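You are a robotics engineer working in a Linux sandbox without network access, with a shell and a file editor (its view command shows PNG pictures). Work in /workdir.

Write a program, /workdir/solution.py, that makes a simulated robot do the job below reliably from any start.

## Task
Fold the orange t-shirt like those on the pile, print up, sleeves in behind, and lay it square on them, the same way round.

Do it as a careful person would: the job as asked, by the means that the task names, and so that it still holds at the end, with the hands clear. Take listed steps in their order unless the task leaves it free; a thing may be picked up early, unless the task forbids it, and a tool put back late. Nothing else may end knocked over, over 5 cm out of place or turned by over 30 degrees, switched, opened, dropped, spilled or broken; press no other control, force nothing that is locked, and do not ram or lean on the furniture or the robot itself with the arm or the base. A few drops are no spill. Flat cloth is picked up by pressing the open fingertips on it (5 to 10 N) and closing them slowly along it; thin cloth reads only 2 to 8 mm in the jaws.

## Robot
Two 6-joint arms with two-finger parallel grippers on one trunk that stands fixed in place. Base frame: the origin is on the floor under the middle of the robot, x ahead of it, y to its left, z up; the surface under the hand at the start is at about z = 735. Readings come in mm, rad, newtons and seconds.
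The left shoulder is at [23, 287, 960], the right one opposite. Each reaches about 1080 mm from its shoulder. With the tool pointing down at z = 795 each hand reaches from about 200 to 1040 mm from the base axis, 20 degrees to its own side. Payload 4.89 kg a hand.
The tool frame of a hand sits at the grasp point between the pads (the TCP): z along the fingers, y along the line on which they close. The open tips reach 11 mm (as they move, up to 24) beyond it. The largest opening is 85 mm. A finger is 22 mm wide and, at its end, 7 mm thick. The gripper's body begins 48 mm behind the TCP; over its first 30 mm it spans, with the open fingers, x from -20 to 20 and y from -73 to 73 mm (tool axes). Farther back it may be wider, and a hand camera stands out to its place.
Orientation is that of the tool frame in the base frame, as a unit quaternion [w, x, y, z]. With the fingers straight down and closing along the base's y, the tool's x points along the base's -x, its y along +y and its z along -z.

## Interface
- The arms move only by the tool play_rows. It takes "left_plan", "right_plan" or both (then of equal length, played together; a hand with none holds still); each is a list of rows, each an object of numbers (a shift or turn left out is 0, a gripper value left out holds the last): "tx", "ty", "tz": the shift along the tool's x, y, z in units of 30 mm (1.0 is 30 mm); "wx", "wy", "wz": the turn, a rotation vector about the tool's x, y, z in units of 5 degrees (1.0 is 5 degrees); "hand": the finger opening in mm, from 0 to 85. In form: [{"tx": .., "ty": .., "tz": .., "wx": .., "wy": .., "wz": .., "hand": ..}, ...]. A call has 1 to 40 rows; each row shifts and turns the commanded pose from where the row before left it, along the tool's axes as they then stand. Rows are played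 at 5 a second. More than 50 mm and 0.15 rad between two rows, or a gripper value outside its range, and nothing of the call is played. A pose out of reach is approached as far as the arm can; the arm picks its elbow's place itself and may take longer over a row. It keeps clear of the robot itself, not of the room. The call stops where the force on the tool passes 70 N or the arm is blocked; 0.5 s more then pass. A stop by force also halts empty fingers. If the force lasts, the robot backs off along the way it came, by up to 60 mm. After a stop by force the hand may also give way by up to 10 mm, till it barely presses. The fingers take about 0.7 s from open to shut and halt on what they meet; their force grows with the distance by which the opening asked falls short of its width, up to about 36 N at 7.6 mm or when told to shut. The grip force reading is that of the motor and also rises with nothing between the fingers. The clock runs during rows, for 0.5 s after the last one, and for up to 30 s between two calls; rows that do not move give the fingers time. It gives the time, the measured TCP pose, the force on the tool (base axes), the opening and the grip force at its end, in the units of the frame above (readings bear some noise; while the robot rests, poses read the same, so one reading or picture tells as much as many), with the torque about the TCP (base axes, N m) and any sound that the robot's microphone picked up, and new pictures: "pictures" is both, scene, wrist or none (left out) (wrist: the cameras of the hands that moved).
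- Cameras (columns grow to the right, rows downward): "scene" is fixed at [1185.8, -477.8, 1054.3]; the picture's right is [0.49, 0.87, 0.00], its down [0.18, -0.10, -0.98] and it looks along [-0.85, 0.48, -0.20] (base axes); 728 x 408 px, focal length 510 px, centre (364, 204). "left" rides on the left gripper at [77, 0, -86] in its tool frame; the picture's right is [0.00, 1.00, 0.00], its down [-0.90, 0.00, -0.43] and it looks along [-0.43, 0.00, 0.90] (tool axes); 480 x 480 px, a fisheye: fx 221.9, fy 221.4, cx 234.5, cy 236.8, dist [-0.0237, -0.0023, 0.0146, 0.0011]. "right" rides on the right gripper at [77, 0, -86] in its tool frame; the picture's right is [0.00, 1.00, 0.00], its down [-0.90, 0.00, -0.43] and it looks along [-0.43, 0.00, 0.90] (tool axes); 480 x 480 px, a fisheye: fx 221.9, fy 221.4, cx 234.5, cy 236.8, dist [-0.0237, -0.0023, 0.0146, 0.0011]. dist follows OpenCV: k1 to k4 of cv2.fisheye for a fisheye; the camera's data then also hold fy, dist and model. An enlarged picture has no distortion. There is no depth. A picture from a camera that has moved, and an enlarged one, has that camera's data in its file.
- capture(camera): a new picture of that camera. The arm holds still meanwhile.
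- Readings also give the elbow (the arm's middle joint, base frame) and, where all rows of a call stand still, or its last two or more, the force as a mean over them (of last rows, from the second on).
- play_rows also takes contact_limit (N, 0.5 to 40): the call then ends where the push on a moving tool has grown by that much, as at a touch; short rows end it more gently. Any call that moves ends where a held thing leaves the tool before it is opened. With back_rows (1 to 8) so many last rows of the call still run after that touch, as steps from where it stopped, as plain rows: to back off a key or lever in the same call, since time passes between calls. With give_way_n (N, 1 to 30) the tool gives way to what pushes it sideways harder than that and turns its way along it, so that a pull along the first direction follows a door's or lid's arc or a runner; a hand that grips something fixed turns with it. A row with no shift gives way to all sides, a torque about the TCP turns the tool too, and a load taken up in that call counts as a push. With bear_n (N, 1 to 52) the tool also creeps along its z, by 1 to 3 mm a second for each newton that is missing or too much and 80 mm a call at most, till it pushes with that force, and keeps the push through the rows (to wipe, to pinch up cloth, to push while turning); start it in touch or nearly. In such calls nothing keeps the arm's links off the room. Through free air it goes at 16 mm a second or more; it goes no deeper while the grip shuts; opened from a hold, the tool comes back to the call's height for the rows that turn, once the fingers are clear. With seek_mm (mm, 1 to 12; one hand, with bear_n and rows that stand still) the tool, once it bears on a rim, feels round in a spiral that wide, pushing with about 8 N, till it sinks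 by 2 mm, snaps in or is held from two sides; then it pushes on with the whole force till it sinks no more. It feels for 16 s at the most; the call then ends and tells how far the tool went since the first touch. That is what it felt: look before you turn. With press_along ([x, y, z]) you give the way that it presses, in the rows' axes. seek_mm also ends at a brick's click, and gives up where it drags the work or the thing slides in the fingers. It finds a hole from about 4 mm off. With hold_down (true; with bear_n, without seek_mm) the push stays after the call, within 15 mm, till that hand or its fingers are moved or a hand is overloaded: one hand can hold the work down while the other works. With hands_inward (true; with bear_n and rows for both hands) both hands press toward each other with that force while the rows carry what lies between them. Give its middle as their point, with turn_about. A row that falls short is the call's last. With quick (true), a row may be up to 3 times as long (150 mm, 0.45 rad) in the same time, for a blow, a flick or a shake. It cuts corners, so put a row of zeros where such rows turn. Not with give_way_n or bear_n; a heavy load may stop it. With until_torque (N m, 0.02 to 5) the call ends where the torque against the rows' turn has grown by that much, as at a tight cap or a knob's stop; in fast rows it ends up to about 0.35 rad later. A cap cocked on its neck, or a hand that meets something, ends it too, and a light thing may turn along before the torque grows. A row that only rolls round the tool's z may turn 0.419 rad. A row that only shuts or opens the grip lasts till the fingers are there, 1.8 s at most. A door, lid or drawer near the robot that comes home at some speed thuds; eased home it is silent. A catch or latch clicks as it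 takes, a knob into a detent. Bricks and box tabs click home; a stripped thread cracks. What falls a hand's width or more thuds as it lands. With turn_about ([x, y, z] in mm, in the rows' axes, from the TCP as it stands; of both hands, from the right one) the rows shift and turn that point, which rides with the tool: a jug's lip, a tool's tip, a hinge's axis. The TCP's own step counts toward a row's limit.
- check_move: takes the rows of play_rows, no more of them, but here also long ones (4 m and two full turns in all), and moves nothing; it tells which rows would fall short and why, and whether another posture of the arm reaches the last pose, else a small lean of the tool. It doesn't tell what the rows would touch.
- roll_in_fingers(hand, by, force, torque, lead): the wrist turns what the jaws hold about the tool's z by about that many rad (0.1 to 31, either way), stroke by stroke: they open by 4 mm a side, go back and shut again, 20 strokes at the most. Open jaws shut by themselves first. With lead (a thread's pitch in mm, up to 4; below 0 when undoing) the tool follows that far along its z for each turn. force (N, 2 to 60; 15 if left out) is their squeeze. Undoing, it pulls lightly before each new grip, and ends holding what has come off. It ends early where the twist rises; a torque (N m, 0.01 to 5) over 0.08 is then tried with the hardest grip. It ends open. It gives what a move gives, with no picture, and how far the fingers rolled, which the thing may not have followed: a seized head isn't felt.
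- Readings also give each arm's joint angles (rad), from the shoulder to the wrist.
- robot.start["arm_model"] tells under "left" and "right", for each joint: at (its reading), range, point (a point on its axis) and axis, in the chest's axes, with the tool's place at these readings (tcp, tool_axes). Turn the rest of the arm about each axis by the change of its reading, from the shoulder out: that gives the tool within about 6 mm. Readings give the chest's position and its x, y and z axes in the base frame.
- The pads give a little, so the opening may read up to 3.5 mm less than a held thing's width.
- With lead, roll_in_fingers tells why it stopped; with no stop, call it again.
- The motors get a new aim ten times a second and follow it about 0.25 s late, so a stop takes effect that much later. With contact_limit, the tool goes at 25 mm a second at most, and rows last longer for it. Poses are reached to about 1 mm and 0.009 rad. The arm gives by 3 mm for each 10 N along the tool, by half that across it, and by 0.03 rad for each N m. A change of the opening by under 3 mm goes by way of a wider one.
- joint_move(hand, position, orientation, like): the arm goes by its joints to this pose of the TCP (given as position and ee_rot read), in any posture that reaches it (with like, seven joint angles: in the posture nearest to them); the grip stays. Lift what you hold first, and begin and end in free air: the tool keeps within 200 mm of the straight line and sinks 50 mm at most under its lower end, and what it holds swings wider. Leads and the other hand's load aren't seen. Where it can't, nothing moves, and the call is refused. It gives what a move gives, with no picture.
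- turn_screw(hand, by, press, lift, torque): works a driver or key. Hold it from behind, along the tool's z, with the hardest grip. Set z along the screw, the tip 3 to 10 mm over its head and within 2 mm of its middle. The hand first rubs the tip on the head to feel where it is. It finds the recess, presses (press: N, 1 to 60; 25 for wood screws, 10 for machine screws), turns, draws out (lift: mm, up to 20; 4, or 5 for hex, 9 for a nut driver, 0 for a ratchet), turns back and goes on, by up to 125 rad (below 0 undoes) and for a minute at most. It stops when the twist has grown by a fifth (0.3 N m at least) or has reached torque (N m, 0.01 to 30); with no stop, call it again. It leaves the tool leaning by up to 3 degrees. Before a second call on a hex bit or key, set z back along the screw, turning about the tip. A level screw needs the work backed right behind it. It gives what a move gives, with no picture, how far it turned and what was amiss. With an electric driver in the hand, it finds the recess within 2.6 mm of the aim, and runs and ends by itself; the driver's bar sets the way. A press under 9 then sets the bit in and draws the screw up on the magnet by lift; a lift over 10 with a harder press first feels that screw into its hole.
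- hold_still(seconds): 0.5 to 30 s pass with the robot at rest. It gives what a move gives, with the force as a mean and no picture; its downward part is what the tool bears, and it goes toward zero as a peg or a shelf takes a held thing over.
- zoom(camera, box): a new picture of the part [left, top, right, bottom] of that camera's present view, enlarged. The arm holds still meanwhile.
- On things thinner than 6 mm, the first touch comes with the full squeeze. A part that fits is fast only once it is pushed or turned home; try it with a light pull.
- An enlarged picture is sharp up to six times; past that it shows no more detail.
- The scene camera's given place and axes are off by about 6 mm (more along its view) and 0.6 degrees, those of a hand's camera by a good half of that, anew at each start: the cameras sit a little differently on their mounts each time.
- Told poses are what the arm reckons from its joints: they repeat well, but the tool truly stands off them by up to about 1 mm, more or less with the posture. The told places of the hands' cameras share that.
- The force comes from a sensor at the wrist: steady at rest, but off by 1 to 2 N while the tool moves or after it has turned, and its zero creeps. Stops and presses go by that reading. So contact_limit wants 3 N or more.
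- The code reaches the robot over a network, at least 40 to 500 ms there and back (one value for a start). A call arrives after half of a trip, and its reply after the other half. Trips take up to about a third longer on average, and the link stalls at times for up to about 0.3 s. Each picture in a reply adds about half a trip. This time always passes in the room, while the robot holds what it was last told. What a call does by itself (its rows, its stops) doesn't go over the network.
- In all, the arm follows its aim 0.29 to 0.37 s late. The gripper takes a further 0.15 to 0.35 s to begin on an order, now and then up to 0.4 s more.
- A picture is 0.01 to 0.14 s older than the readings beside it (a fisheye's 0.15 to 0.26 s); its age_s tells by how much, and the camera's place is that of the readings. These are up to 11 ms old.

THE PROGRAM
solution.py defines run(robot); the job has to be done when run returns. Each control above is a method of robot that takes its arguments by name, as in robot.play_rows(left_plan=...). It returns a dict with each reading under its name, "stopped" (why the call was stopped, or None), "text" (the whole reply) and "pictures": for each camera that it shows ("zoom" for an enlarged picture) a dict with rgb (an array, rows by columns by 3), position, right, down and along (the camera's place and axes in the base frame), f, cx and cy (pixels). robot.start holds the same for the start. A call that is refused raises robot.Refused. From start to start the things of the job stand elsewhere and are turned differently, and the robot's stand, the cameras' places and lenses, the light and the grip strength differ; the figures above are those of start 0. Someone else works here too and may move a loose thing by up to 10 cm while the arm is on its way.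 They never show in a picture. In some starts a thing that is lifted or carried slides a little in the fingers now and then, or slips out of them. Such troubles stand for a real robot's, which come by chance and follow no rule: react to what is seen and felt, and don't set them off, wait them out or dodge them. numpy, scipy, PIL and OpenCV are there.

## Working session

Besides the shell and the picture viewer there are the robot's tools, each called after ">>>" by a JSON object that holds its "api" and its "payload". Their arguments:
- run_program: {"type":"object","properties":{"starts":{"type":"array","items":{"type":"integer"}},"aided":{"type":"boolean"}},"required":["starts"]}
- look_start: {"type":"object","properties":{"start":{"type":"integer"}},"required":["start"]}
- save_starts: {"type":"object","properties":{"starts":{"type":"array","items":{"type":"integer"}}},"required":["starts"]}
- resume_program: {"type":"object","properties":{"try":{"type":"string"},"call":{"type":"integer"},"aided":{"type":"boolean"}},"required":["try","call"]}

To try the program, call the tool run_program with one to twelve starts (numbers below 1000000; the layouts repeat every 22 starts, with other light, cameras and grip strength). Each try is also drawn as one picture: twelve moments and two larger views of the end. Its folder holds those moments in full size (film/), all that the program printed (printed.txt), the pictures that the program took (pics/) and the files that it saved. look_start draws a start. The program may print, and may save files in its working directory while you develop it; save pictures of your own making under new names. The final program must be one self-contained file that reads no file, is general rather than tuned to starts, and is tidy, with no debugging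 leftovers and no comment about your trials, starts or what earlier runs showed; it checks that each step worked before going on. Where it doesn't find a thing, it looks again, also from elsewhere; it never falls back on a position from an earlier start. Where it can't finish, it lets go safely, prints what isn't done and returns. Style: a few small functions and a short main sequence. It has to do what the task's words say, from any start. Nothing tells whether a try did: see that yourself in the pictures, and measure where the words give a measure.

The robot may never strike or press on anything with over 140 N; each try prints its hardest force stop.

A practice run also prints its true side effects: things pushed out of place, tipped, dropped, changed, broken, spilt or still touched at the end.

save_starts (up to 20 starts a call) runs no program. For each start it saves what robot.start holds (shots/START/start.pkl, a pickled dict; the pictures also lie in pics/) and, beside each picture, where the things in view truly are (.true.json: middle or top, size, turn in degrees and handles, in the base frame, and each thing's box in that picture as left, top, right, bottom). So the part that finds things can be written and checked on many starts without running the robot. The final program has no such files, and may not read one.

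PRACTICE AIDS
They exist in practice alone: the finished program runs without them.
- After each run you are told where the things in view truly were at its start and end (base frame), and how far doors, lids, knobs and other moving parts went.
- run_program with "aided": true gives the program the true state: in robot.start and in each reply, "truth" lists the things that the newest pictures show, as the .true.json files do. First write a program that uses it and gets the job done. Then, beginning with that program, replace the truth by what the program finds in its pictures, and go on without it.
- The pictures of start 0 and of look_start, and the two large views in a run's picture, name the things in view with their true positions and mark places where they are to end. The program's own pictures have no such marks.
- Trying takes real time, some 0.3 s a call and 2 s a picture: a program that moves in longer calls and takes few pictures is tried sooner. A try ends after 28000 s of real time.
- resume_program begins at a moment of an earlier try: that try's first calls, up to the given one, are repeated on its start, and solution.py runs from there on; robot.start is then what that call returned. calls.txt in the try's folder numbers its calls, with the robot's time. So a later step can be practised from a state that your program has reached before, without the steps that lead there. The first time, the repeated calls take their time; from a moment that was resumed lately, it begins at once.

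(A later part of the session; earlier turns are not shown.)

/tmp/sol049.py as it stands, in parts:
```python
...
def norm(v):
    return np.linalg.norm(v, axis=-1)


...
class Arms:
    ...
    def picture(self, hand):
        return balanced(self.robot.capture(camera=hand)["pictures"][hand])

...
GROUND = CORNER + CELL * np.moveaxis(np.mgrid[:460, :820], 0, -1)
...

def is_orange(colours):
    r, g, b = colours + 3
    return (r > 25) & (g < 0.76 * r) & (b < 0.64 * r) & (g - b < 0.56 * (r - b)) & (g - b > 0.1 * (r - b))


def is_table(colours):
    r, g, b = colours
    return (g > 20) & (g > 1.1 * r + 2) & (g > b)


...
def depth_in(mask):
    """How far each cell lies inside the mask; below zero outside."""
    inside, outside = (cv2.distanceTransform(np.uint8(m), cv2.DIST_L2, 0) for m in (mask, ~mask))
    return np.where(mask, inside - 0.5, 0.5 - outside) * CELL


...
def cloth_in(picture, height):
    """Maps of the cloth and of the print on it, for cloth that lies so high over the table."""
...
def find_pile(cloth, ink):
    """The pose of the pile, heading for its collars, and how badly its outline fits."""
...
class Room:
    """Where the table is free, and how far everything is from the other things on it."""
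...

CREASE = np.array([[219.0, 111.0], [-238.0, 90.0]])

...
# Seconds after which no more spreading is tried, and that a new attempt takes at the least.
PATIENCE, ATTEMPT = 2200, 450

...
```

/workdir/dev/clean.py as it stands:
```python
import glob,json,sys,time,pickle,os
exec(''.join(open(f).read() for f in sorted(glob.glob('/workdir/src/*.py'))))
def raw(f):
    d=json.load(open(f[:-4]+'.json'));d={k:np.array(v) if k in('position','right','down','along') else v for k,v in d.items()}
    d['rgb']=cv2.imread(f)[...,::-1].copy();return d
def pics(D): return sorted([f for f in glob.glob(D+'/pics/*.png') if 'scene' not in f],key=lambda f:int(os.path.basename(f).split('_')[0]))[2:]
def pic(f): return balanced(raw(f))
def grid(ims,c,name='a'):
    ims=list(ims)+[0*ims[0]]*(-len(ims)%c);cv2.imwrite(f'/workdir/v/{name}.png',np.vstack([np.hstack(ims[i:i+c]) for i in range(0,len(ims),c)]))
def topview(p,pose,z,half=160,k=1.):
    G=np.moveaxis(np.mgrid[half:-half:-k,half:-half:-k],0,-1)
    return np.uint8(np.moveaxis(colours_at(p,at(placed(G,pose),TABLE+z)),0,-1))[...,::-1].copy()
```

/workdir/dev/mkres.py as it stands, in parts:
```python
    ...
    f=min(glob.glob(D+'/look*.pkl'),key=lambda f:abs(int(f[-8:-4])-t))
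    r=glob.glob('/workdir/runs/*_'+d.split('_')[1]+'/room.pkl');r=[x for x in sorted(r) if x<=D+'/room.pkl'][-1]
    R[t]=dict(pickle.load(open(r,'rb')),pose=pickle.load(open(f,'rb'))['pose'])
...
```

View /workdir/v/a.png

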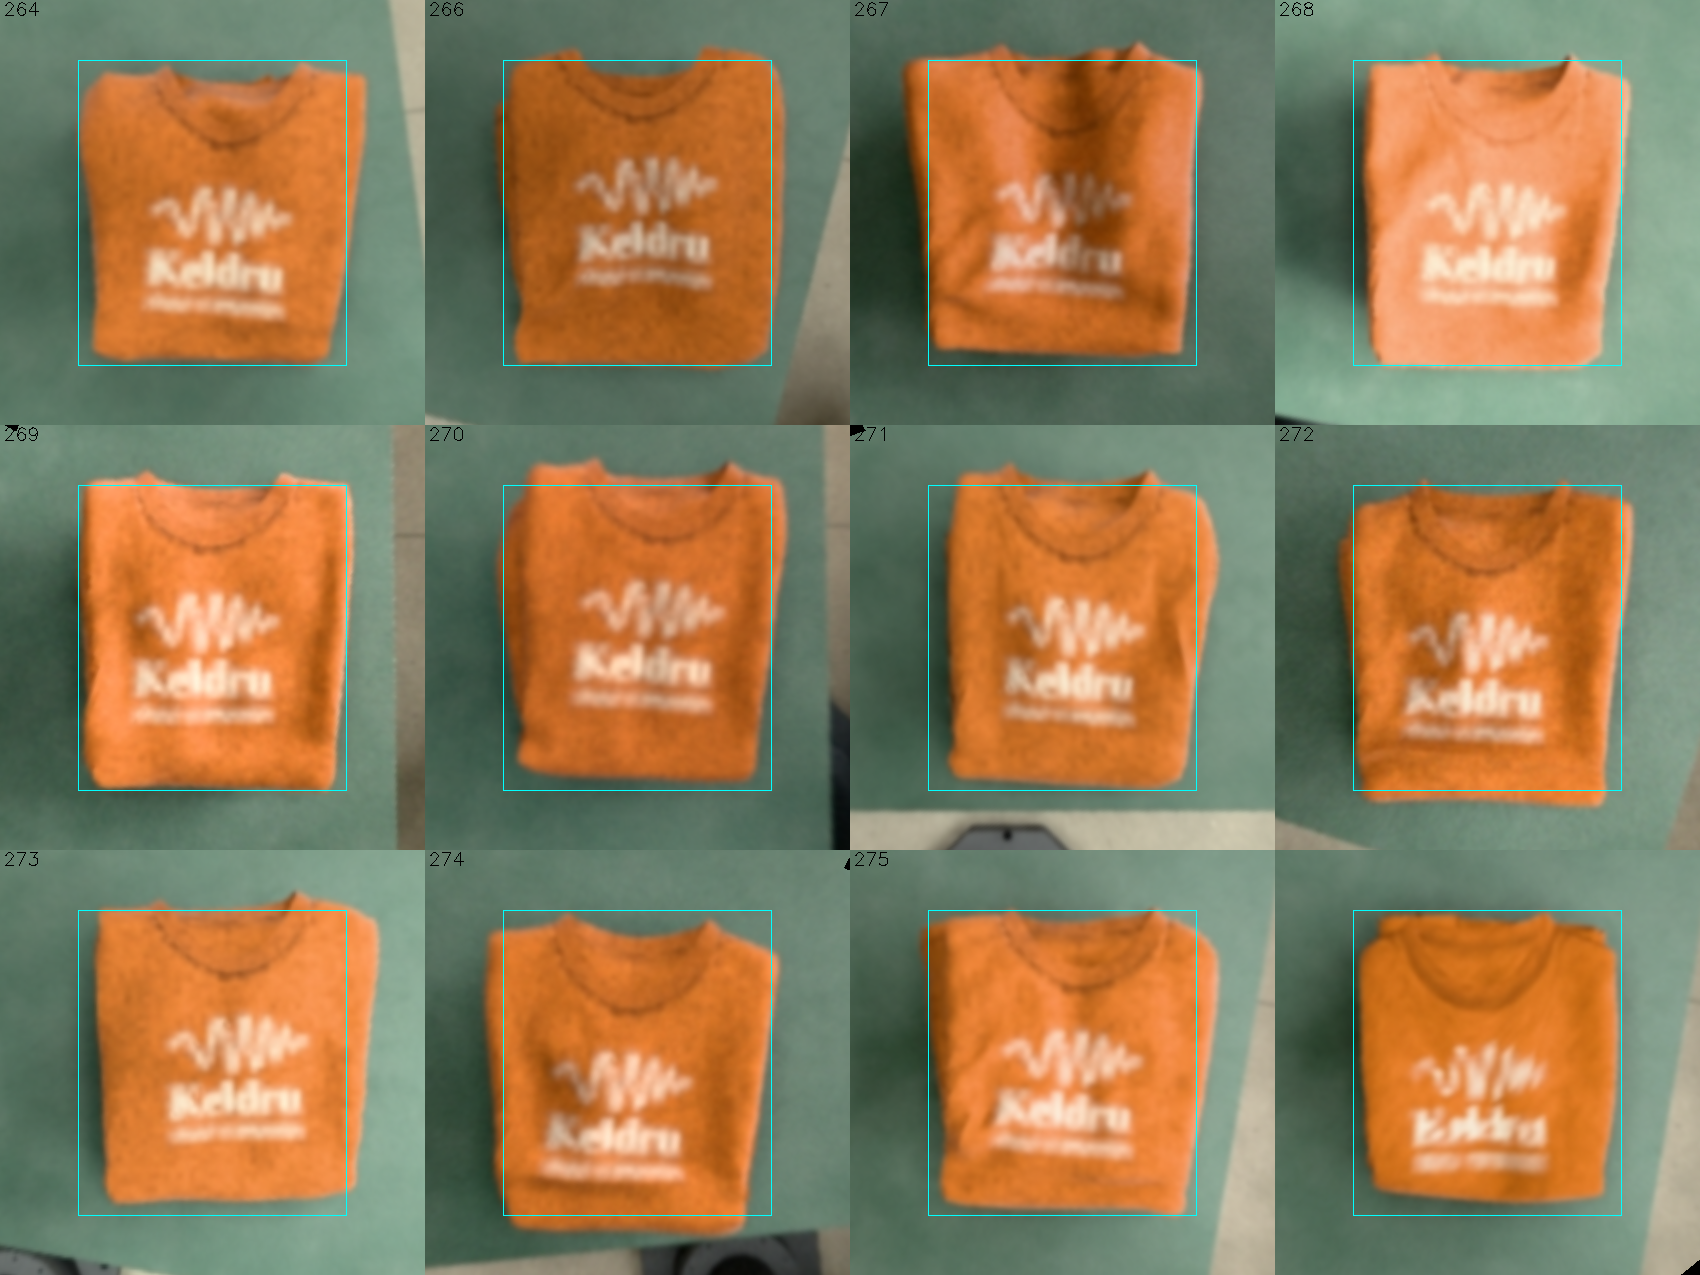

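>>> {"api": "save_starts", "payload": {"starts": [2201,2223,2245,2267,2289,2204,2226,2248,2205,2227,2209,2231,2212,2213,2214,2215,2216,2217,2218,2219]}}

```text
shots/2201: start.pkl, pics/000_scene.true.json, pics/000_right.true.json, pics/000_left.true.json
shots/2223: start.pkl, pics/000_scene.true.json, pics/000_right.true.json, pics/000_left.true.json
shots/2245: start.pkl, pics/000_scene.true.json, pics/000_right.true.json, pics/000_left.true.json
shots/2267: start.pkl, pics/000_scene.true.json, pics/000_right.true.json, pics/000_left.true.json
shots/2289: start.pkl, pics/000_scene.true.json, pics/000_right.true.json, pics/000_left.true.json
shots/2204: start.pkl, pics/000_scene.true.json, pics/000_right.true.json, pics/000_left.true.json
shots/2226: start.pkl, pics/000_scene.true.json, pics/000_right.true.json, pics/000_left.true.json
shots/2248: start.pkl, pics/000_scene.true.json, pics/000_right.true.json, pics/000_left.true.json
shots/2205: start.pkl, pics/000_scene.true.json, pics/000_right.true.json, pics/000_left.true.json
shots/2227: start.pkl, pics/000_scene.true.json, pics/000_right.true.json, pics/000_left.true.json
shots/2209: start.pkl, pics/000_scene.true.json, pics/000_right.true.json, pics/000_left.true.json
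shots/2231: start.pkl, pics/000_scene.true.json, pics/000_right.true.json, pics/000_left.true.json
shots/2212: start.pkl, pics/000_scene.true.json, pics/000_right.true.json, pics/000_left.true.json
shots/2213: start.pkl, pics/000_scene.true.json, pics/000_right.true.json, pics/000_left.true.json
shots/2214: start.pkl, pics/000_scene.true.json, pics/000_right.true.json, pics/000_left.true.json
shots/2215: start.pkl, pics/000_scene.true.json, pics/000_right.true.json, pics/000_left.true.json
shots/2216: start.pkl, pics/000_scene.true.json, pics/000_right.true.json, pics/000_left.true.json
shots/2217: start.pkl, pics/000_scene.true.json, pics/000_right.true.json, pics/000_left.true.json
shots/2218: start.pkl, pics/000_scene.true.json, pics/000_right.true.json, pics/000_left.true.json
shots/2219: start.pkl, pics/000_scene.true.json, pics/000_right.true.json, pics/000_left.true.json
```

```bash
cd /workdir; ls shots | wc -l; ls shots/2201 shots/2201/pics; cat shots/2201/pics/000_right.true.json | head -c 1200; ls -d runs/* | wc -l
```

```text
54
shots/2201:
pics
start.pkl

shots/2201/pics:
000_left.json
000_left.png
000_left.true.json
000_right.json
000_right.png
000_right.true.json
000_scene.json
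000_scene.png
000_scene.true.json
{"time_s": 0.0, "things": [{"name": "orange t-shirt", "centre": [661.0, -32.0, 765.0], "corners": [[565.0, 61.0, 750.0], [654.0, -138.0, 748.0], [775.0, -64.0, 741.0], [658.0, 69.0, 744.0]], "top_z": 823.0, "own_corners": [[583.0, -13.0, 737.0], [651.0, -61.0, 740.0], [652.0, -117.0, 736.0], [603.0, 56.0, 736.0]], "lies_open": 0.18, "neck": [761.0, -53.0, 744.0], "box": [261, 197, 357, 286]}, {"name": "copper dome tweeter", "centre": [615.0, 450.0, 744.0], "size": [19.0, 19.0, 18.0], "yaw": -90.0, "tilt": 0, "foot_top_z": [735.0, 752.0], "box": [442, 223, 449, 230]}, {"name": "aluminium knob", "centre": [540.0, 420.0, 743.0], "size": [20.0, 20.0, 16.0], "yaw": -90.0, "tilt": 0, "foot_top_z": [735.0, 751.0], "box": [443, 198, 451, 207]}, {"name": "walnut front plate", "centre": [745.0, 470.0, 745.0], "size": [120.0, 120.0, 20.0], "yaw": -88.0, "tilt": 0, "foot_top_z": [735.0, 755.0], "box": [418, 244, 452, 281]}, {"name": "folded orange t-shirt", "centre": [654.0, -336.0, 766.0], "size": [215.0, 244.0, 21.0], "yaw": -76.0, "tilt": 0, "foot_top_z": [756.0, 776.0], "box": [114, 182, 227, 292]}, {"name": "felt damper", "centre": [615.0, 510.0, 755.0], "size": [27.0, 27.0, 40.0], "yaw":202
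```

```bash
cd /workdir && cat > /tmp/t35.py <<'EOF'
exec(open('/workdir/dev/clean.py').read())
res=[]
for D in glob.glob('/workdir/shots/*')+glob.glob('/workdir/runs/*'):
    fs=sorted(f for f in glob.glob(D+'/pics/*.png') if f.endswith(('left.png','right.png')))
    best=(0,'')
    for f in fs[:2]+fs[4:11:2]+fs[11::9]:
        rgb=cv2.imread(f)[...,::-1]
        if rgb.shape[0]!=480: continue
        r,g,b=np.moveaxis(cv2.blur(rgb,(3,3))[::2,::2]+3.,-1,0)
        m=cv2.erode(np.uint8((g<.88*r)&(b<.8*r)&(g-b<.6*(r-b))&(g>b)&(r>200)),np.ones((7,7)))>0
        if m.sum()>150: best=max(best,(np.percentile((g/r)[m],70),f))
    res.append(best)
res.sort(reverse=True);pickle.dump(res,open('/tmp/bright.pkl','wb'))
print(len(res),[(round(v,2),f.split('/')[3]+'/'+f.split('/')[5][:-4]) for v,f in res[:24]])
ims=[]
for v,f in res[:12]:
    p=pic(f);c=np.moveaxis(np.float32(cv2.GaussianBlur(p['rgb'],(0,0),.7)),-1,0);im=raw(f)['rgb'][...,::-1].copy();m=im.copy();m[is_orange(c)]=(255,0,0);m[is_table(c)]//=2
    cv2.putText(im,f.split('/')[3],(3,15),0,.6,(0,255,255));ims.append(np.vstack([im[:330],m[:330]]))
grid([cv2.resize(i,None,fx=.66,fy=.66) for i in ims],6)
EOF
time python3 /tmp/t35.py
```

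```text
256 [(np.float64(0.78), '044_start155/155_left'), (np.float64(0.78), '044_start166/204_right'), (np.float64(0.76), '046_start206/010_left'), (np.float64(0.74), '86/000_left'), (np.float64(0.74), '008_start86/000_left'), (np.float64(0.74), '044_start157/006_left'), (np.float64(0.74), '045_start176/010_left'), (np.float64(0.74), '022_start16/007_left'), (np.float64(0.74), '049_start265/000_right'), (np.float64(0.74), '020_start42/113_right'), (np.float64(0.74), '048_start243/010_left'), (np.float64(0.73), '048_start262/000_left'), (np.float64(0.73), '021_start8/018_right'), (np.float64(0.73), '046_start201/006_left'), (np.float64(0.73), '048_start244/000_left'), (np.float64(0.73), '040_start3/189_left'), (np.float64(0.73), '021_start5/014_left'), (np.float64(0.73), '040_start0/077_left'), (np.float64(0.73), '024_start0/010_left'), (np.float64(0.73), '046_start213/000_left'), (np.float64(0.72), '043_start153/000_left'), (np.float64(0.72), '008_start4/007_left'), (np.float64(0.72), '2231/000_left'), (np.float64(0.72), '040_start5/013_left')]
real	0m23.292s
user	0m21.613s
sys	0m0.698s
```

View /workdir/v/a.png

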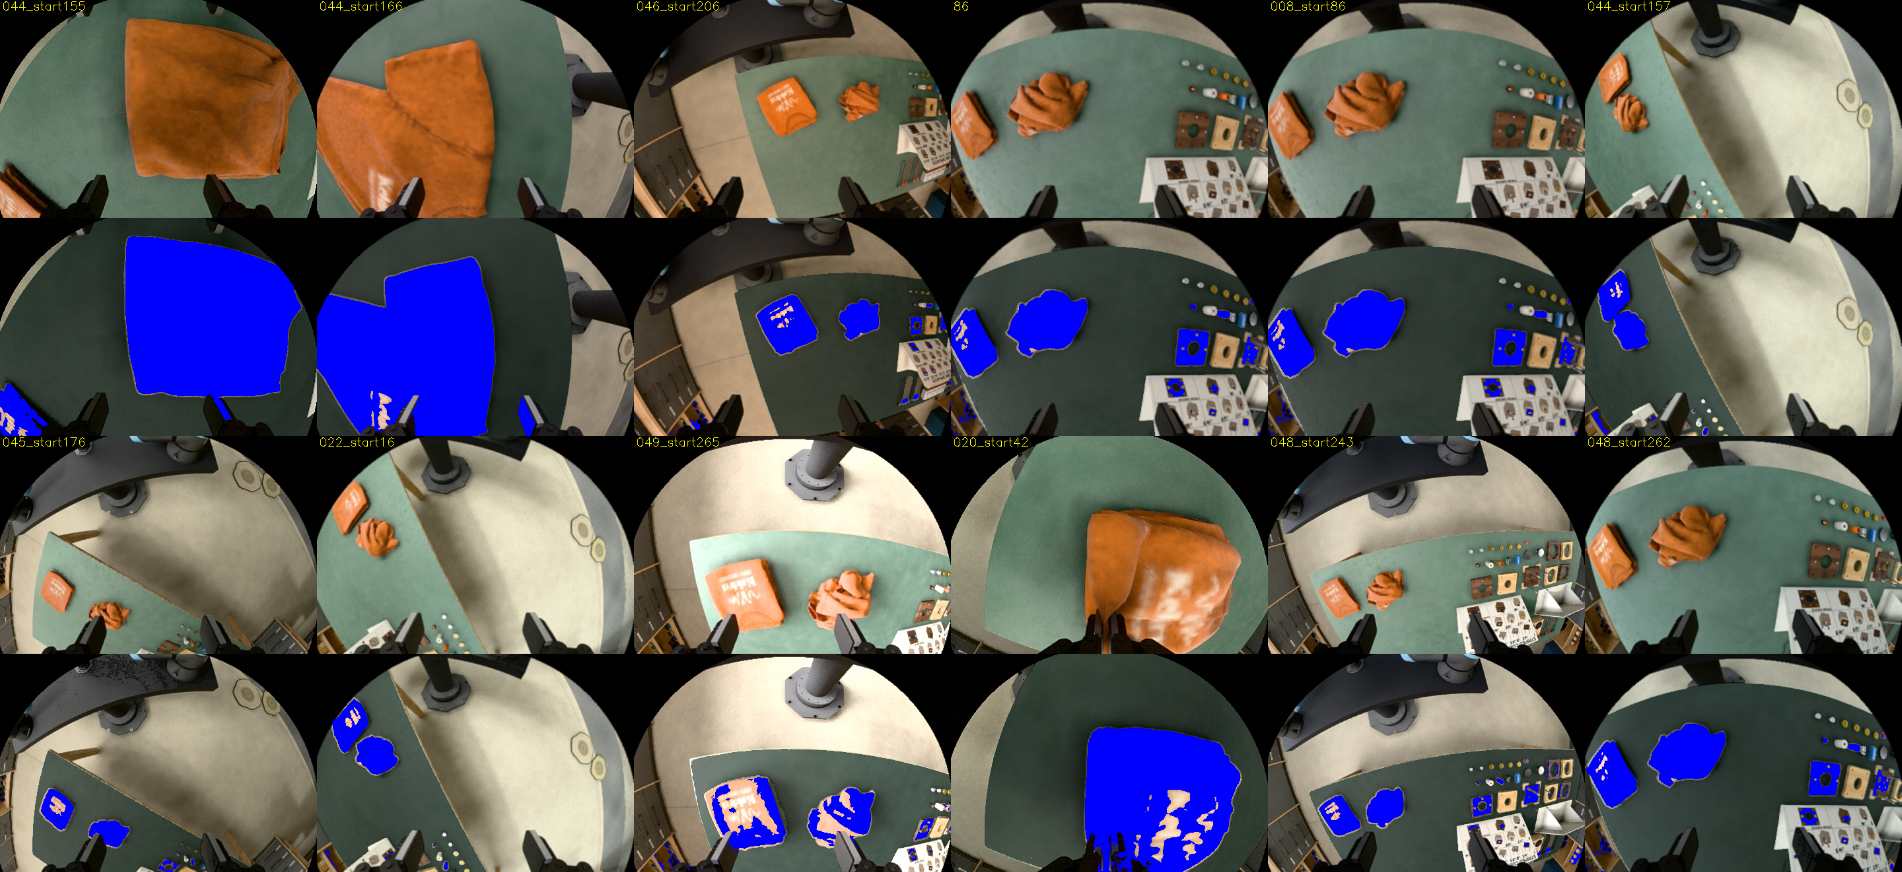

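```bash
cd /workdir && python3 - <<'EOF'
f='src/c_vision.py';s=open(f).read()
old=s[s.index('def is_orange'):s.index('def is_table')]
new='''def is_orange(colours):
    """Where the red is about to burn out, orange may look paler."""
    r, g, b = colours + 3
    pale, hue = np.interp(r, [205, 235], [0, 0.13]), (g - b) / np.maximum(r - b, 1)
    return (r > 25) & (g < (0.76 + pale) * r) & (b < (0.64 + pale) * r) & (hue > 0.1) & (hue < 0.56 + pale / 2)


'''
open(f,'w').write(s.replace(old,new))
EOF
cat > /tmp/t36.py <<'EOF'
exec(open('/workdir/dev/clean.py').read())
new=is_orange;ns={};exec(open('/tmp/sol049.py').read(),ns);old=ns['is_orange']
Ds=sorted(glob.glob('/workdir/runs/04[6-9]*'))[int(sys.argv[1])::2]
for D in Ds:
    fs=pics(D);P=[pic(f) for f in fs[:9]];o=[]
    for is_orange in (old,new):
        room=Room(P[:8])
        if not room.cloth.any(): o.append((0,np.zeros(3),np.zeros(3),99));continue
        middle = GROUND[room.cloth].mean(0)
        cloth, ink = cloth_in(min(P[:8], key=lambda picture: norm(picture["position"][:2] - middle)), 34)
        spot=find_pile(cloth & (depth_in(room.cloth) > -40), ink)[0]
        cloth,ink=cloth_in(P[8],34);pose,mis=find_pile(cloth & (norm(GROUND - spot[:2]) < 300), ink)
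        o.append((room.cloth.sum(),spot,pose,mis))
    a,b=o
    print(D[-3:],b[0]-a[0],round(norm((a[1]-b[1])[:2])),round(norm((a[2]-b[2])[:2]),1),round(b[3],1),b[1].round(2) if '265' in D else '',end=' | ',flush=True)
EOF
(timeout 400 python3 /tmp/t36.py 0 > /tmp/o0 2>&1 &); timeout 400 python3 /tmp/t36.py 1; sleep 3; cat /tmp/o0
cat > /tmp/t37.py <<'EOF'
exec(open('/workdir/dev/clean.py').read())
D='/workdir/runs/049_start265';ims=[]
for f in [D+'/pics/000_right.png']+pics(D)[4:9]+[pics('/workdir/runs/049_start268')[i] for i in (4,5,8,-1)]+[pics('/workdir/runs/046_start206')[i] for i in (4,8)]:
    p=pic(f);c=np.moveaxis(np.float32(cv2.GaussianBlur(p['rgb'],(0,0),.7)),-1,0);m=raw(f)['rgb'][...,::-1].copy();m[is_orange(c)]=(255,0,0);m[is_table(c)]//=2
    ims.append(cv2.resize(m[:330],None,fx=.66,fy=.66))
grid(ims,6)
EOF
python3 /tmp/t37.py
```

```text
200 20 0 0.0 2.0  | 203 0 0 0.0 2.3  | 206 0 0 0.0 2.2  | 209 175 1 0.2 2.1  | 213 1 0 0.0 2.0  | 219 27 0 0.1 2.3  | 223 0 0 0.0 2.1  | 226 46 0 0.0 2.5  | 231 0 0 0.0 2.2  | 233 92 0 0.0 2.7  | 238 44 0 0.0 2.1  | 241 0 0 0.0 2.3  | 244 0 0 0.0 2.4  | 251 0 0 0.0 2.1  | 254 684 2 1.9 2.3  | 256 88 0 0.0 2.2  | 259 114 0 0.1 2.0  | 262 0 0 0.0 2.3  | 265 8912 335 232.3 inf [ 6.4852e+02 -3.4025e+02  2.0000e-01] | 267 0 0 0.0 2.2  | 269 8 0 0.1 2.3  | 271 0 0 0.0 2.3  | 273 0 0 0.0 2.5  | 275 2 0 0.0 2.2  | 198 1 0 0.0 2.0  | 201 15 0 0.0 2.1  | 205 1 0 0.3 2.3  | 208 19 0 0.0 1.9  | 210 84 0 0.0 2.2  | 217 0 0 0.0 2.2  | 222 9 0 0.0 2.1  | 224 24 1 0.8 2.4  | 228 0 0 0.0 2.4  | 232 179 0 0.3 2.7  | 234 0 0 0.0 2.2  | 239 42 0 0.0 2.2  | 243 26 1 0.1 2.2  | 249 0 0 0.0 2.3  | 253 15 0 0.0 2.4  | 255 11 0 0.0 2.5  | 258 0 0 0.0 2.5  | 261 0 0 0.0 2.1  | 264 0 0 0.0 2.2  | 266 7 0 0.0 2.1  | 268 210 1 0.7 2.7  | 270 0 0 0.0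 2.1  | 272 4 0 0.1 2.3  | 274 8 0 0.0 2.2  | 
```

View /workdir/v/a.png

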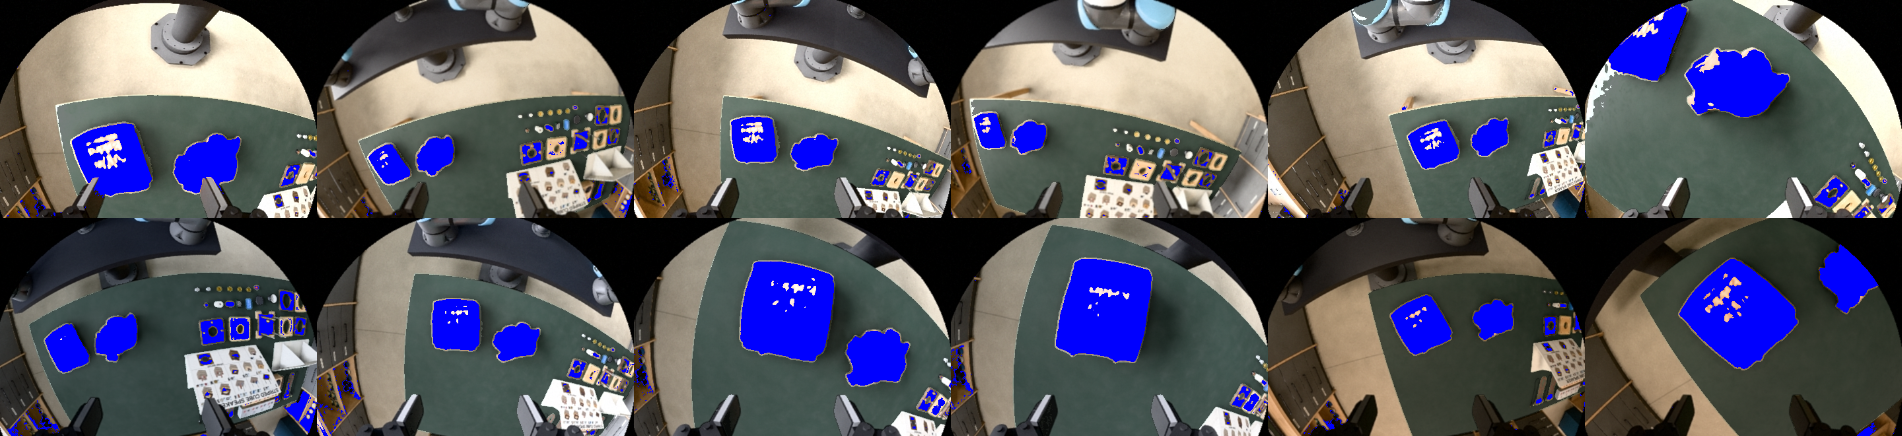

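```bash
cd /workdir && sed -i 's/\[\[219.0, 111.0\]/[[219.0, 108.0]/' src/i_fold.py && sed -i 's/^PATIENCE, ATTEMPT = 2200, 450/PATIENCE, ATTEMPT = 2500, 450/' src/j_steps.py && cat src/*.py > solution.py && python3 -c "import solution" && awk 'length>120' solution.py; diff /tmp/sol049.py solution.py; rm -rf __pycache__
cat > /tmp/t38.py <<'EOF'
exec(open('/workdir/dev/clean.py').read())
T={264:(584,-417,-143),266:(590,-238,-121),267:(645,-224,-137),268:(479,-273,-79),269:(521,-242,-136),270:(518,-22,-136),271:(721,-161,-90),272:(470,191,-72),273:(664,-391,-80),274:(517,187,-96),275:(542,-402,-125)}
ims=[]
for st,(x,y,a) in T.items():
    D=f'/workdir/runs/049_start{st}';c=raw(D+'/pics/000_scene.png');im=cv2.imread(sorted(glob.glob(D+'/film/*'))[-1]);k=im.shape[1]/728
    v=np.array([x,y,785])-c['position'];d=v@c['along'];u,w=k*(c['cx']+c['f']*(v@c['right'])/d),k*(c['cy']+c['f']*(v@c['down'])/d);h=k*c['f']*200/d
    t=cv2.resize(cv2.getRectSubPix(im,(int(2*h),int(1.2*h)),(u,w)),(450,270),interpolation=cv2.INTER_CUBIC);cv2.putText(t,str(st),(3,15),0,.6,(0,255,255));ims.append(t)
print(im.shape);grid(ims,4)
EOF
python3 /tmp/t38.py
```

```text
298a299
>     """Where the red is about to burn out, orange may look paler."""
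300c301,302
<     return (r > 25) & (g < 0.76 * r) & (b < 0.64 * r) & (g - b < 0.56 * (r - b)) & (g - b > 0.1 * (r - b))
---
>     pale, hue = np.interp(r, [205, 235], [0, 0.13]), (g - b) / np.maximum(r - b, 1)
>     return (r > 25) & (g < (0.76 + pale) * r) & (b < (0.64 + pale) * r) & (hue > 0.1) & (hue < 0.56 + pale / 2)
1118c1120
< CREASE = np.array([[219.0, 111.0], [-238.0, 90.0]])
---
> CREASE = np.array([[219.0, 108.0], [-238.0, 90.0]])
1189c1191
< PATIENCE, ATTEMPT = 2200, 450
---
> PATIENCE, ATTEMPT = 2500, 450
(400, 640, 3)
```

View /workdir/v/a.png

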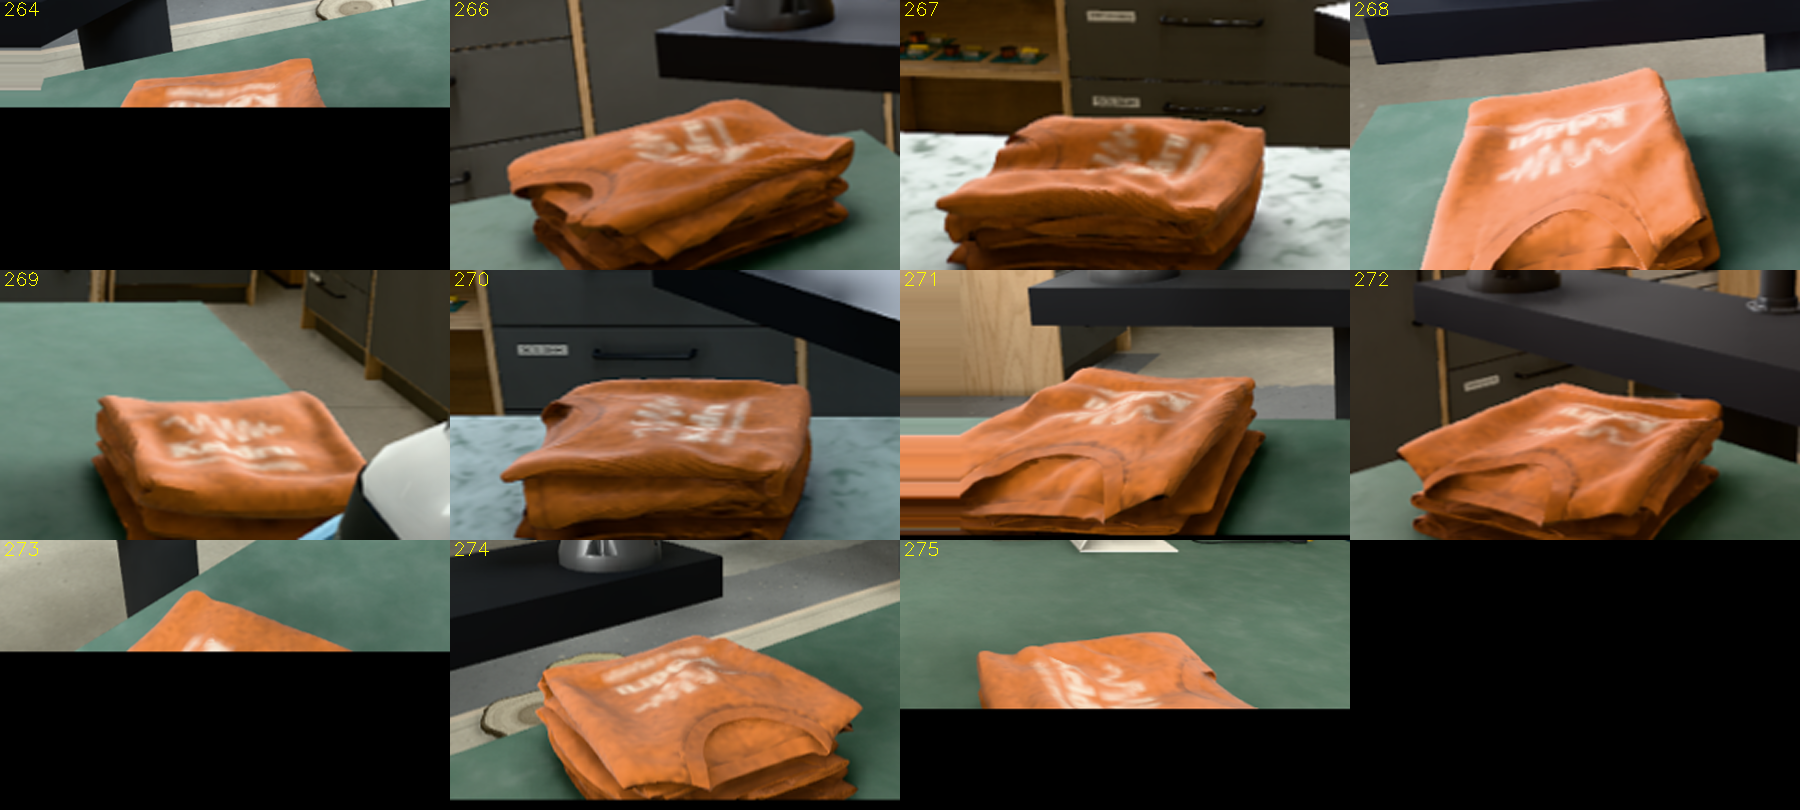

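>>> {"api": "run_program", "payload": {"starts": [265,276,277,278,279,280,281,282,283,284,285,287]}}

```text
start 265: the program ran to its end; ended at 1733 s after 658 calls; force stops 0; side effects: none; picture: runs/051_start265/film.png
truly, at the start (base frame, mm): orange t-shirt middle [661.0, -32.0, 765.0], its own corners (two of the hem, then the upper outer ends) [[583.0, -13.0, 737.0], [651.0, -61.0, 740.0], [652.0, -117.0, 736.0], [603.0, 56.0, 736.0]], the middle of its top edge [761.0, -53.0, 744.0], 18% lying open; folded orange t-shirt middle [654.0, -336.0, 766.0], turned -76.0 degrees; folded orange t-shirt middle [664.0, -323.0, 745.0], turned -79.0 degrees; aluminium knob middle [540.0, 420.0, 743.0], turned -90.0 degrees
truly, at the end (base frame, mm): orange t-shirt middle [649.0, -344.0, 786.0], its own corners (two of the hem, then the upper outer ends) [[741.0, -245.0, 781.0], [743.0, -423.0, 763.0], [684.0, -375.0, 781.0], [684.0, -284.0, 781.0]], the middle of its top edge [774.0, -323.0, 777.0], 32% lying open; folded orange t-shirt middle [653.0, -336.0, 766.0], turned -76.0 degrees; folded orange t-shirt middle [664.0, -323.0, 745.0], turned -79.0 degrees
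Starting over: the shirt doesn't match the pile's edges
Starting over: the print is not in the middle
Starting over: the collar is not in the middle
The shirt lies folded on the pile.

start 276: the program ran to its end; ended at 400 s after 149 calls; force stops 0; side effects: none; picture: runs/051_start276/film.png
truly, at the start (base frame, mm): orange t-shirt middle [795.0, -36.0, 765.0], its own corners (two of the hem, then the upper outer ends) [[716.0, -23.0, 737.0], [787.0, -66.0, 740.0], [792.0, -122.0, 736.0], [732.0, 47.0, 736.0]], the middle of its top edge [896.0, -51.0, 744.0], 18% lying open; aluminium knob middle [640.0, 420.0, 743.0], turned -90.0 degrees; copper dome tweeter middle [715.0, 450.0, 744.0], turned -90.0 degrees; folded orange t-shirt middle [831.0, -369.0, 766.0], turned -83.0 degrees; felt damper middle [715.0, 510.0, 755.0], turned -90.0 degrees; folded orange t-shirt middle [843.0, -359.0, 745.0], turned -85.0 degrees; walnut front plate middle [845.0, 470.0, 745.0], turned -88.0 degrees
truly, at the end (base frame, mm): orange t-shirt middle [825.0, -379.0, 793.0], its own corners (two of the hem, then the upper outer ends) [[926.0, -337.0, 783.0], [919.0, -461.0, 782.0], [858.0, -398.0, 806.0], [852.0, -298.0, 796.0]], the middle of its top edge [939.0, -350.0, 781.0], 28% lying open; folded orange t-shirt middle [831.0, -369.0, 766.0], turned -83.0 degrees; folded orange t-shirt middle [843.0, -359.0, 745.0], turned -85.0 degrees
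The shirt lies folded on the pile.

start 277: the program ran to its end; ended at 381 s after 144 calls; force stops 0; side effects: none; picture: runs/051_start277/film.png
truly, at the start (base frame, mm): orange t-shirt middle [697.0, 71.0, 765.0], its own corners (two of the hem, then the upper outer ends) [[677.0, 149.0, 737.0], [667.0, 67.0, 740.0], [616.0, 40.0, 736.0], [748.0, 163.0, 736.0]], the middle of its top edge [724.0, -27.0, 744.0], 17% lying open; folded orange t-shirt middle [468.0, -142.0, 766.0], turned -147.0 degrees; folded orange t-shirt middle [472.0, -152.0, 745.0], turned -149.0 degrees; aluminium knob middle [926.0, 445.0, 743.0], turned -135.0 degrees
truly, at the end (base frame, mm): orange t-shirt middle [475.0, -139.0, 788.0], its own corners (two of the hem, then the upper outer ends) [[578.0, -191.0, 786.0], [475.0, -260.0, 784.0], [484.0, -216.0, 785.0], [525.0, -188.0, 796.0]], the middle of its top edge [527.0, -249.0, 777.0], 29% lying open; folded orange t-shirt middle [468.0, -142.0, 766.0], turned -147.0 degrees; folded orange t-shirt middle [472.0, -152.0, 745.0], turned -149.0 degrees
The shirt lies folded on the pile.

start 278: the program ran to its end; ended at 503 s after 156 calls; force stops 0; side effects: none; picture: runs/051_start278/film.png
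truly, at the start (base frame, mm): orange t-shirt middle [762.0, 34.0, 765.0], its own corners (two of the hem, then the upper outer ends) [[697.0, 81.0, 737.0], [741.0, 11.0, 740.0], [720.0, -42.0, 736.0], [743.0, 137.0, 736.0]], the middle of its top edge [845.0, -25.0, 744.0], 18% lying open; folded orange t-shirt middle [569.0, -185.0, 766.0], turned -162.0 degrees; folded orange t-shirt middle [579.0, -189.0, 745.0], turned -165.0 degrees; aluminium knob middle [926.0, 445.0, 743.0], turned -135.0 degrees; copper dome tweeter middle [1001.0, 413.0, 744.0], turned -135.0 degrees; felt damper middle [1043.0, 456.0, 755.0], turned -135.0 degrees
truly, at the end (base frame, mm): orange t-shirt middle [562.0, -179.0, 791.0], its own corners (two of the hem, then the upper outer ends) [[662.0, -280.0, 778.0], [543.0, -298.0, 781.0], [512.0, -170.0, 797.0], [618.0, -213.0, 793.0]], the middle of its top edge [587.0, -296.0, 778.0], 27% lying open; folded orange t-shirt middle [569.0, -185.0, 766.0], turned -163.0 degrees; folded orange t-shirt middle [579.0, -189.0, 745.0], turned -165.0 degrees
The shirt lies folded on the pile.

start 279: the program ran to its end; ended at 341 s after 133 calls; force stops 0; side effects: none; picture: runs/051_start279/film.png
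truly, at the start (base frame, mm): orange t-shirt middle [670.0, 10.0, 765.0], its own corners (two of the hem, then the upper outer ends) [[596.0, 40.0, 737.0], [656.0, -17.0, 740.0], [648.0, -73.0, 736.0], [626.0, 106.0, 736.0]], the middle of its top edge [765.0, -26.0, 744.0], 18% lying open; aluminium knob middle [590.0, 470.0, 743.0], turned -90.0 degrees; copper dome tweeter middle [665.0, 500.0, 744.0], turned -90.0 degrees; folded orange t-shirt middle [797.0, -209.0, 766.0], turned -105.0 degrees; folded orange t-shirt middle [807.0, -211.0, 745.0], turned -107.0 degrees; felt damper middle [665.0, 560.0, 755.0], turned -90.0 degrees; walnut front plate middle [795.0, 520.0, 745.0], turned -88.0 degrees
truly, at the end (base frame, mm): orange t-shirt middle [790.0, -211.0, 790.0], its own corners (two of the hem, then the upper outer ends) [[912.0, -214.0, 786.0], [885.0, -303.0, 784.0], [839.0, -233.0, 787.0], [839.0, -175.0, 794.0]], the middle of its top edge [901.0, -254.0, 782.0], 26% lying open; folded orange t-shirt middle [797.0, -209.0, 766.0], turned -105.0 degrees; folded orange t-shirt middle [807.0, -211.0, 745.0], turned -107.0 degrees
The shirt lies folded on the pile.

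start 280: the program ran to its end; ended at 809 s after 306 calls; force stops 0; side effects: none; picture: runs/051_start280/film.png
truly, at the start (base frame, mm): orange t-shirt middle [719.0, 51.0, 765.0], its own corners (two of the hem, then the upper outer ends) [[671.0, 116.0, 737.0], [693.0, 36.0, 740.0], [657.0, -8.0, 736.0], [732.0, 155.0, 736.0]], the middle of its top edge [781.0, -30.0, 744.0], 18% lying open; folded orange t-shirt middle [601.0, -192.0, 766.0], turned -125.0 degrees; folded orange t-shirt middle [618.0, -192.0, 745.0], turned -128.0 degrees
truly, at the end (base frame, mm): orange t-shirt middle [608.0, -188.0, 789.0], its own corners (two of the hem, then the upper outer ends) [[752.0, -177.0, 779.0], [648.0, -315.0, 785.0], [666.0, -196.0, 794.0], [676.0, -171.0, 784.0]], the middle of its top edge [701.0, -263.0, 774.0], 29% lying open; folded orange t-shirt middle [601.0, -192.0, 766.0], turned -125.0 degrees; folded orange t-shirt middle [618.0, -192.0, 745.0], turned -128.0 degrees
Starting over: the shirt doesn't match the pile's edges
The shirt lies folded on the pile.

start 281: the program ran to its end; ended at 844 s after 331 calls; force stops 0; side effects: none; picture: runs/051_start281/film.png
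truly, at the start (base frame, mm): orange t-shirt middle [767.0, -55.0, 765.0], its own corners (two of the hem, then the upper outer ends) [[721.0, 10.0, 737.0], [740.0, -70.0, 740.0], [704.0, -113.0, 736.0], [782.0, 49.0, 736.0]], the middle of its top edge [828.0, -137.0, 744.0], 18% lying open; folded orange t-shirt middle [526.0, -249.0, 766.0], turned -137.0 degrees; folded orange t-shirt middle [533.0, -254.0, 745.0], turned -140.0 degrees
truly, at the end (base frame, mm): orange t-shirt middle [522.0, -244.0, 790.0], its own corners (two of the hem, then the upper outer ends) [[625.0, -296.0, 787.0], [541.0, -372.0, 794.0], [512.0, -299.0, 787.0], [589.0, -239.0, 785.0]], the middle of its top edge [598.0, -336.0, 778.0], 26% lying open; folded orange t-shirt middle [523.0, -246.0, 766.0], turned -135.0 degrees; folded orange t-shirt middle [532.0, -249.0, 745.0], turned -137.0 degrees
Looking again: the fingers did not catch the cloth
Starting over: the shirt doesn't match the pile's edges
Looking again: the fingers did not catch the cloth
The shirt lies folded on the pile.

start 282: the program ran to its end; ended at 401 s after 148 calls; force stops 0; side effects: none; picture: runs/051_start282/film.png
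truly, at the start (base frame, mm): orange t-shirt middle [776.0, 64.0, 765.0], its own corners (two of the hem, then the upper outer ends) [[735.0, 133.0, 737.0], [748.0, 52.0, 740.0], [708.0, 12.0, 736.0], [799.0, 167.0, 736.0]], the middle of its top edge [830.0, -23.0, 744.0], 17% lying open; folded orange t-shirt middle [558.0, -104.0, 766.0], turned -140.0 degrees; folded orange t-shirt middle [564.0, -112.0, 745.0], turned -142.0 degrees
truly, at the end (base frame, mm): orange t-shirt middle [557.0, -115.0, 791.0], its own corners (two of the hem, then the upper outer ends) [[672.0, -181.0, 779.0], [576.0, -225.0, 786.0], [500.0, -140.0, 791.0], [639.0, -109.0, 797.0]], the middle of its top edge [614.0, -221.0, 773.0], 27% lying open; folded orange t-shirt middle [562.0, -105.0, 766.0], turned -144.0 degrees; folded orange t-shirt middle [566.0, -115.0, 745.0], turned -147.0 degrees
The shirt lies folded on the pile.

start 283: the program ran to its end; ended at 2564 s after 1094 calls; force stops 0; side effects: none; picture: runs/051_start283/film.png
truly, at the start (base frame, mm): orange t-shirt middle [800.0, -128.0, 765.0], its own corners (two of the hem, then the upper outer ends) [[747.0, -68.0, 737.0], [775.0, -146.0, 740.0], [743.0, -193.0, 736.0], [803.0, -23.0, 736.0]], the middle of its top edge [869.0, -204.0, 744.0], 18% lying open; folded orange t-shirt middle [617.0, -381.0, 766.0], turned -145.0 degrees; folded orange t-shirt middle [621.0, -390.0, 745.0], turned -148.0 degrees
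truly, at the end (base frame, mm): orange t-shirt middle [612.0, -386.0, 793.0], its own corners (two of the hem, then the upper outer ends) [[756.0, -390.0, 761.0], [611.0, -477.0, 792.0], [624.0, -414.0, 782.0], [698.0, -363.0, 794.0]], the middle of its top edge [647.0, -500.0, 778.0], 29% lying open; folded orange t-shirt middle [617.0, -381.0, 766.0], turned -145.0 degrees; folded orange t-shirt middle [621.0, -390.0, 745.0], turned -148.0 degrees
Looking again: the fingers did not catch the cloth
Starting over: the print is not in the middle
Looking again: the fingers did not catch the cloth
Starting over: the shirt doesn't match the pile's edges
Looking again: the fingers did not catch the cloth
Looking again: the fingers did not catch the cloth
Starting over: the print is not in the middle
Looking again: the fingers did not catch the cloth
Looking again: the fingers did not catch the cloth
Looking again: the fingers did not catch the cloth
Looking again: the fingers did not catch the cloth
Looking again: the fingers did not catch the cloth
Looking again: the fingers did not catch the cloth
Not done: the shirt is not folded neatly on the pile; the print is not in the middle

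start 284: the program ran to its end; ended at 946 s after 290 calls; force stops 0; side effects: none; picture: runs/051_start284/film.png
truly, at the start (base frame, mm): orange t-shirt middle [478.0, 19.0, 765.0], its own corners (two of the hem, then the upper outer ends) [[409.0, 61.0, 737.0], [458.0, -6.0, 740.0], [441.0, -60.0, 736.0], [450.0, 120.0, 736.0]], the middle of its top edge [565.0, -34.0, 744.0], 18% lying open; folded orange t-shirt middle [504.0, -329.0, 766.0], turned -63.0 degrees; folded orange t-shirt middle [510.0, -320.0, 745.0], turned -65.0 degrees; walnut front plate middle [545.0, 470.0, 745.0], turned -88.0 degrees; copper dome tweeter middle [415.0, 450.0, 744.0], turned -90.0 degrees; leaflet middle [739.0, 530.0, 868.0], turned -90.0 degrees; aluminium knob middle [340.0, 420.0, 743.0], turned -90.0 degrees; felt damper middle [415.0, 510.0, 755.0], turned -90.0 degrees
truly, at the end (base frame, mm): orange t-shirt middle [504.0, -336.0, 789.0], its own corners (two of the hem, then the upper outer ends) [[589.0, -256.0, 781.0], [611.0, -334.0, 788.0], [531.0, -346.0, 781.0], [574.0, -317.0, 784.0]], the middle of its top edge [623.0, -298.0, 777.0], 29% lying open; folded orange t-shirt middle [504.0, -329.0, 766.0], turned -63.0 degrees; folded orange t-shirt middle [510.0, -320.0, 745.0], turned -65.0 degrees
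Starting over: the shirt is not smooth
The shirt lies folded on the pile.

start 285: the program ran to its end; ended at 468 s after 158 calls; force stops 0; side effects: none; picture: runs/051_start285/film.png
truly, at the start (base frame, mm): orange t-shirt middle [801.0, -36.0, 765.0], its own corners (two of the hem, then the upper outer ends) [[728.0, -2.0, 737.0], [785.0, -62.0, 740.0], [774.0, -118.0, 736.0], [763.0, 62.0, 736.0]], the middle of its top edge [894.0, -78.0, 744.0], 18% lying open; folded orange t-shirt middle [843.0, -326.0, 766.0], turned -66.0 degrees; aluminium knob middle [640.0, 420.0, 743.0], turned -90.0 degrees; folded orange t-shirt middle [850.0, -317.0, 745.0], turned -69.0 degrees; copper dome tweeter middle [715.0, 450.0, 744.0], turned -90.0 degrees; felt damper middle [715.0, 510.0, 755.0], turned -90.0 degrees; walnut front plate middle [845.0, 470.0, 745.0], turned -88.0 degrees
truly, at the end (base frame, mm): orange t-shirt middle [835.0, -326.0, 791.0], its own corners (two of the hem, then the upper outer ends) [[917.0, -228.0, 781.0], [934.0, -329.0, 785.0], [907.0, -328.0, 798.0], [856.0, -246.0, 795.0]], the middle of its top edge [948.0, -270.0, 776.0], 28% lying open; folded orange t-shirt middle [843.0, -326.0, 766.0], turned -66.0 degrees; folded orange t-shirt middle [850.0, -317.0, 745.0], turned -69.0 degrees
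The shirt lies folded on the pile.

start 287: the program ran to its end; ended at 1185 s after 463 calls; force stops 0; side effects: none; picture: runs/051_start287/film.png
truly, at the start (base frame, mm): orange t-shirt middle [661.0, -32.0, 765.0], its own corners (two of the hem, then the upper outer ends) [[583.0, -13.0, 737.0], [651.0, -61.0, 740.0], [652.0, -117.0, 736.0], [603.0, 56.0, 736.0]], the middle of its top edge [761.0, -53.0, 744.0], 18% lying open; folded orange t-shirt middle [654.0, -336.0, 766.0], turned -76.0 degrees; folded orange t-shirt middle [664.0, -323.0, 745.0], turned -79.0 degrees; aluminium knob middle [540.0, 420.0, 743.0], turned -90.0 degrees
truly, at the end (base frame, mm): orange t-shirt middle [651.0, -339.0, 791.0], its own corners (two of the hem, then the upper outer ends) [[751.0, -272.0, 782.0], [767.0, -386.0, 785.0], [708.0, -391.0, 788.0], [684.0, -309.0, 792.0]], the middle of its top edge [770.0, -311.0, 777.0], 27% lying open; folded orange t-shirt middle [653.0, -336.0, 766.0], turned -76.0 degrees; folded orange t-shirt middle [664.0, -323.0, 745.0], turned -79.0 degrees
Starting over: the shirt doesn't match the pile's edges
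Starting over: the shirt slipped or the hands were stopped
Starting over: the shirt doesn't lie as it should
The shirt lies folded on the pile.
```

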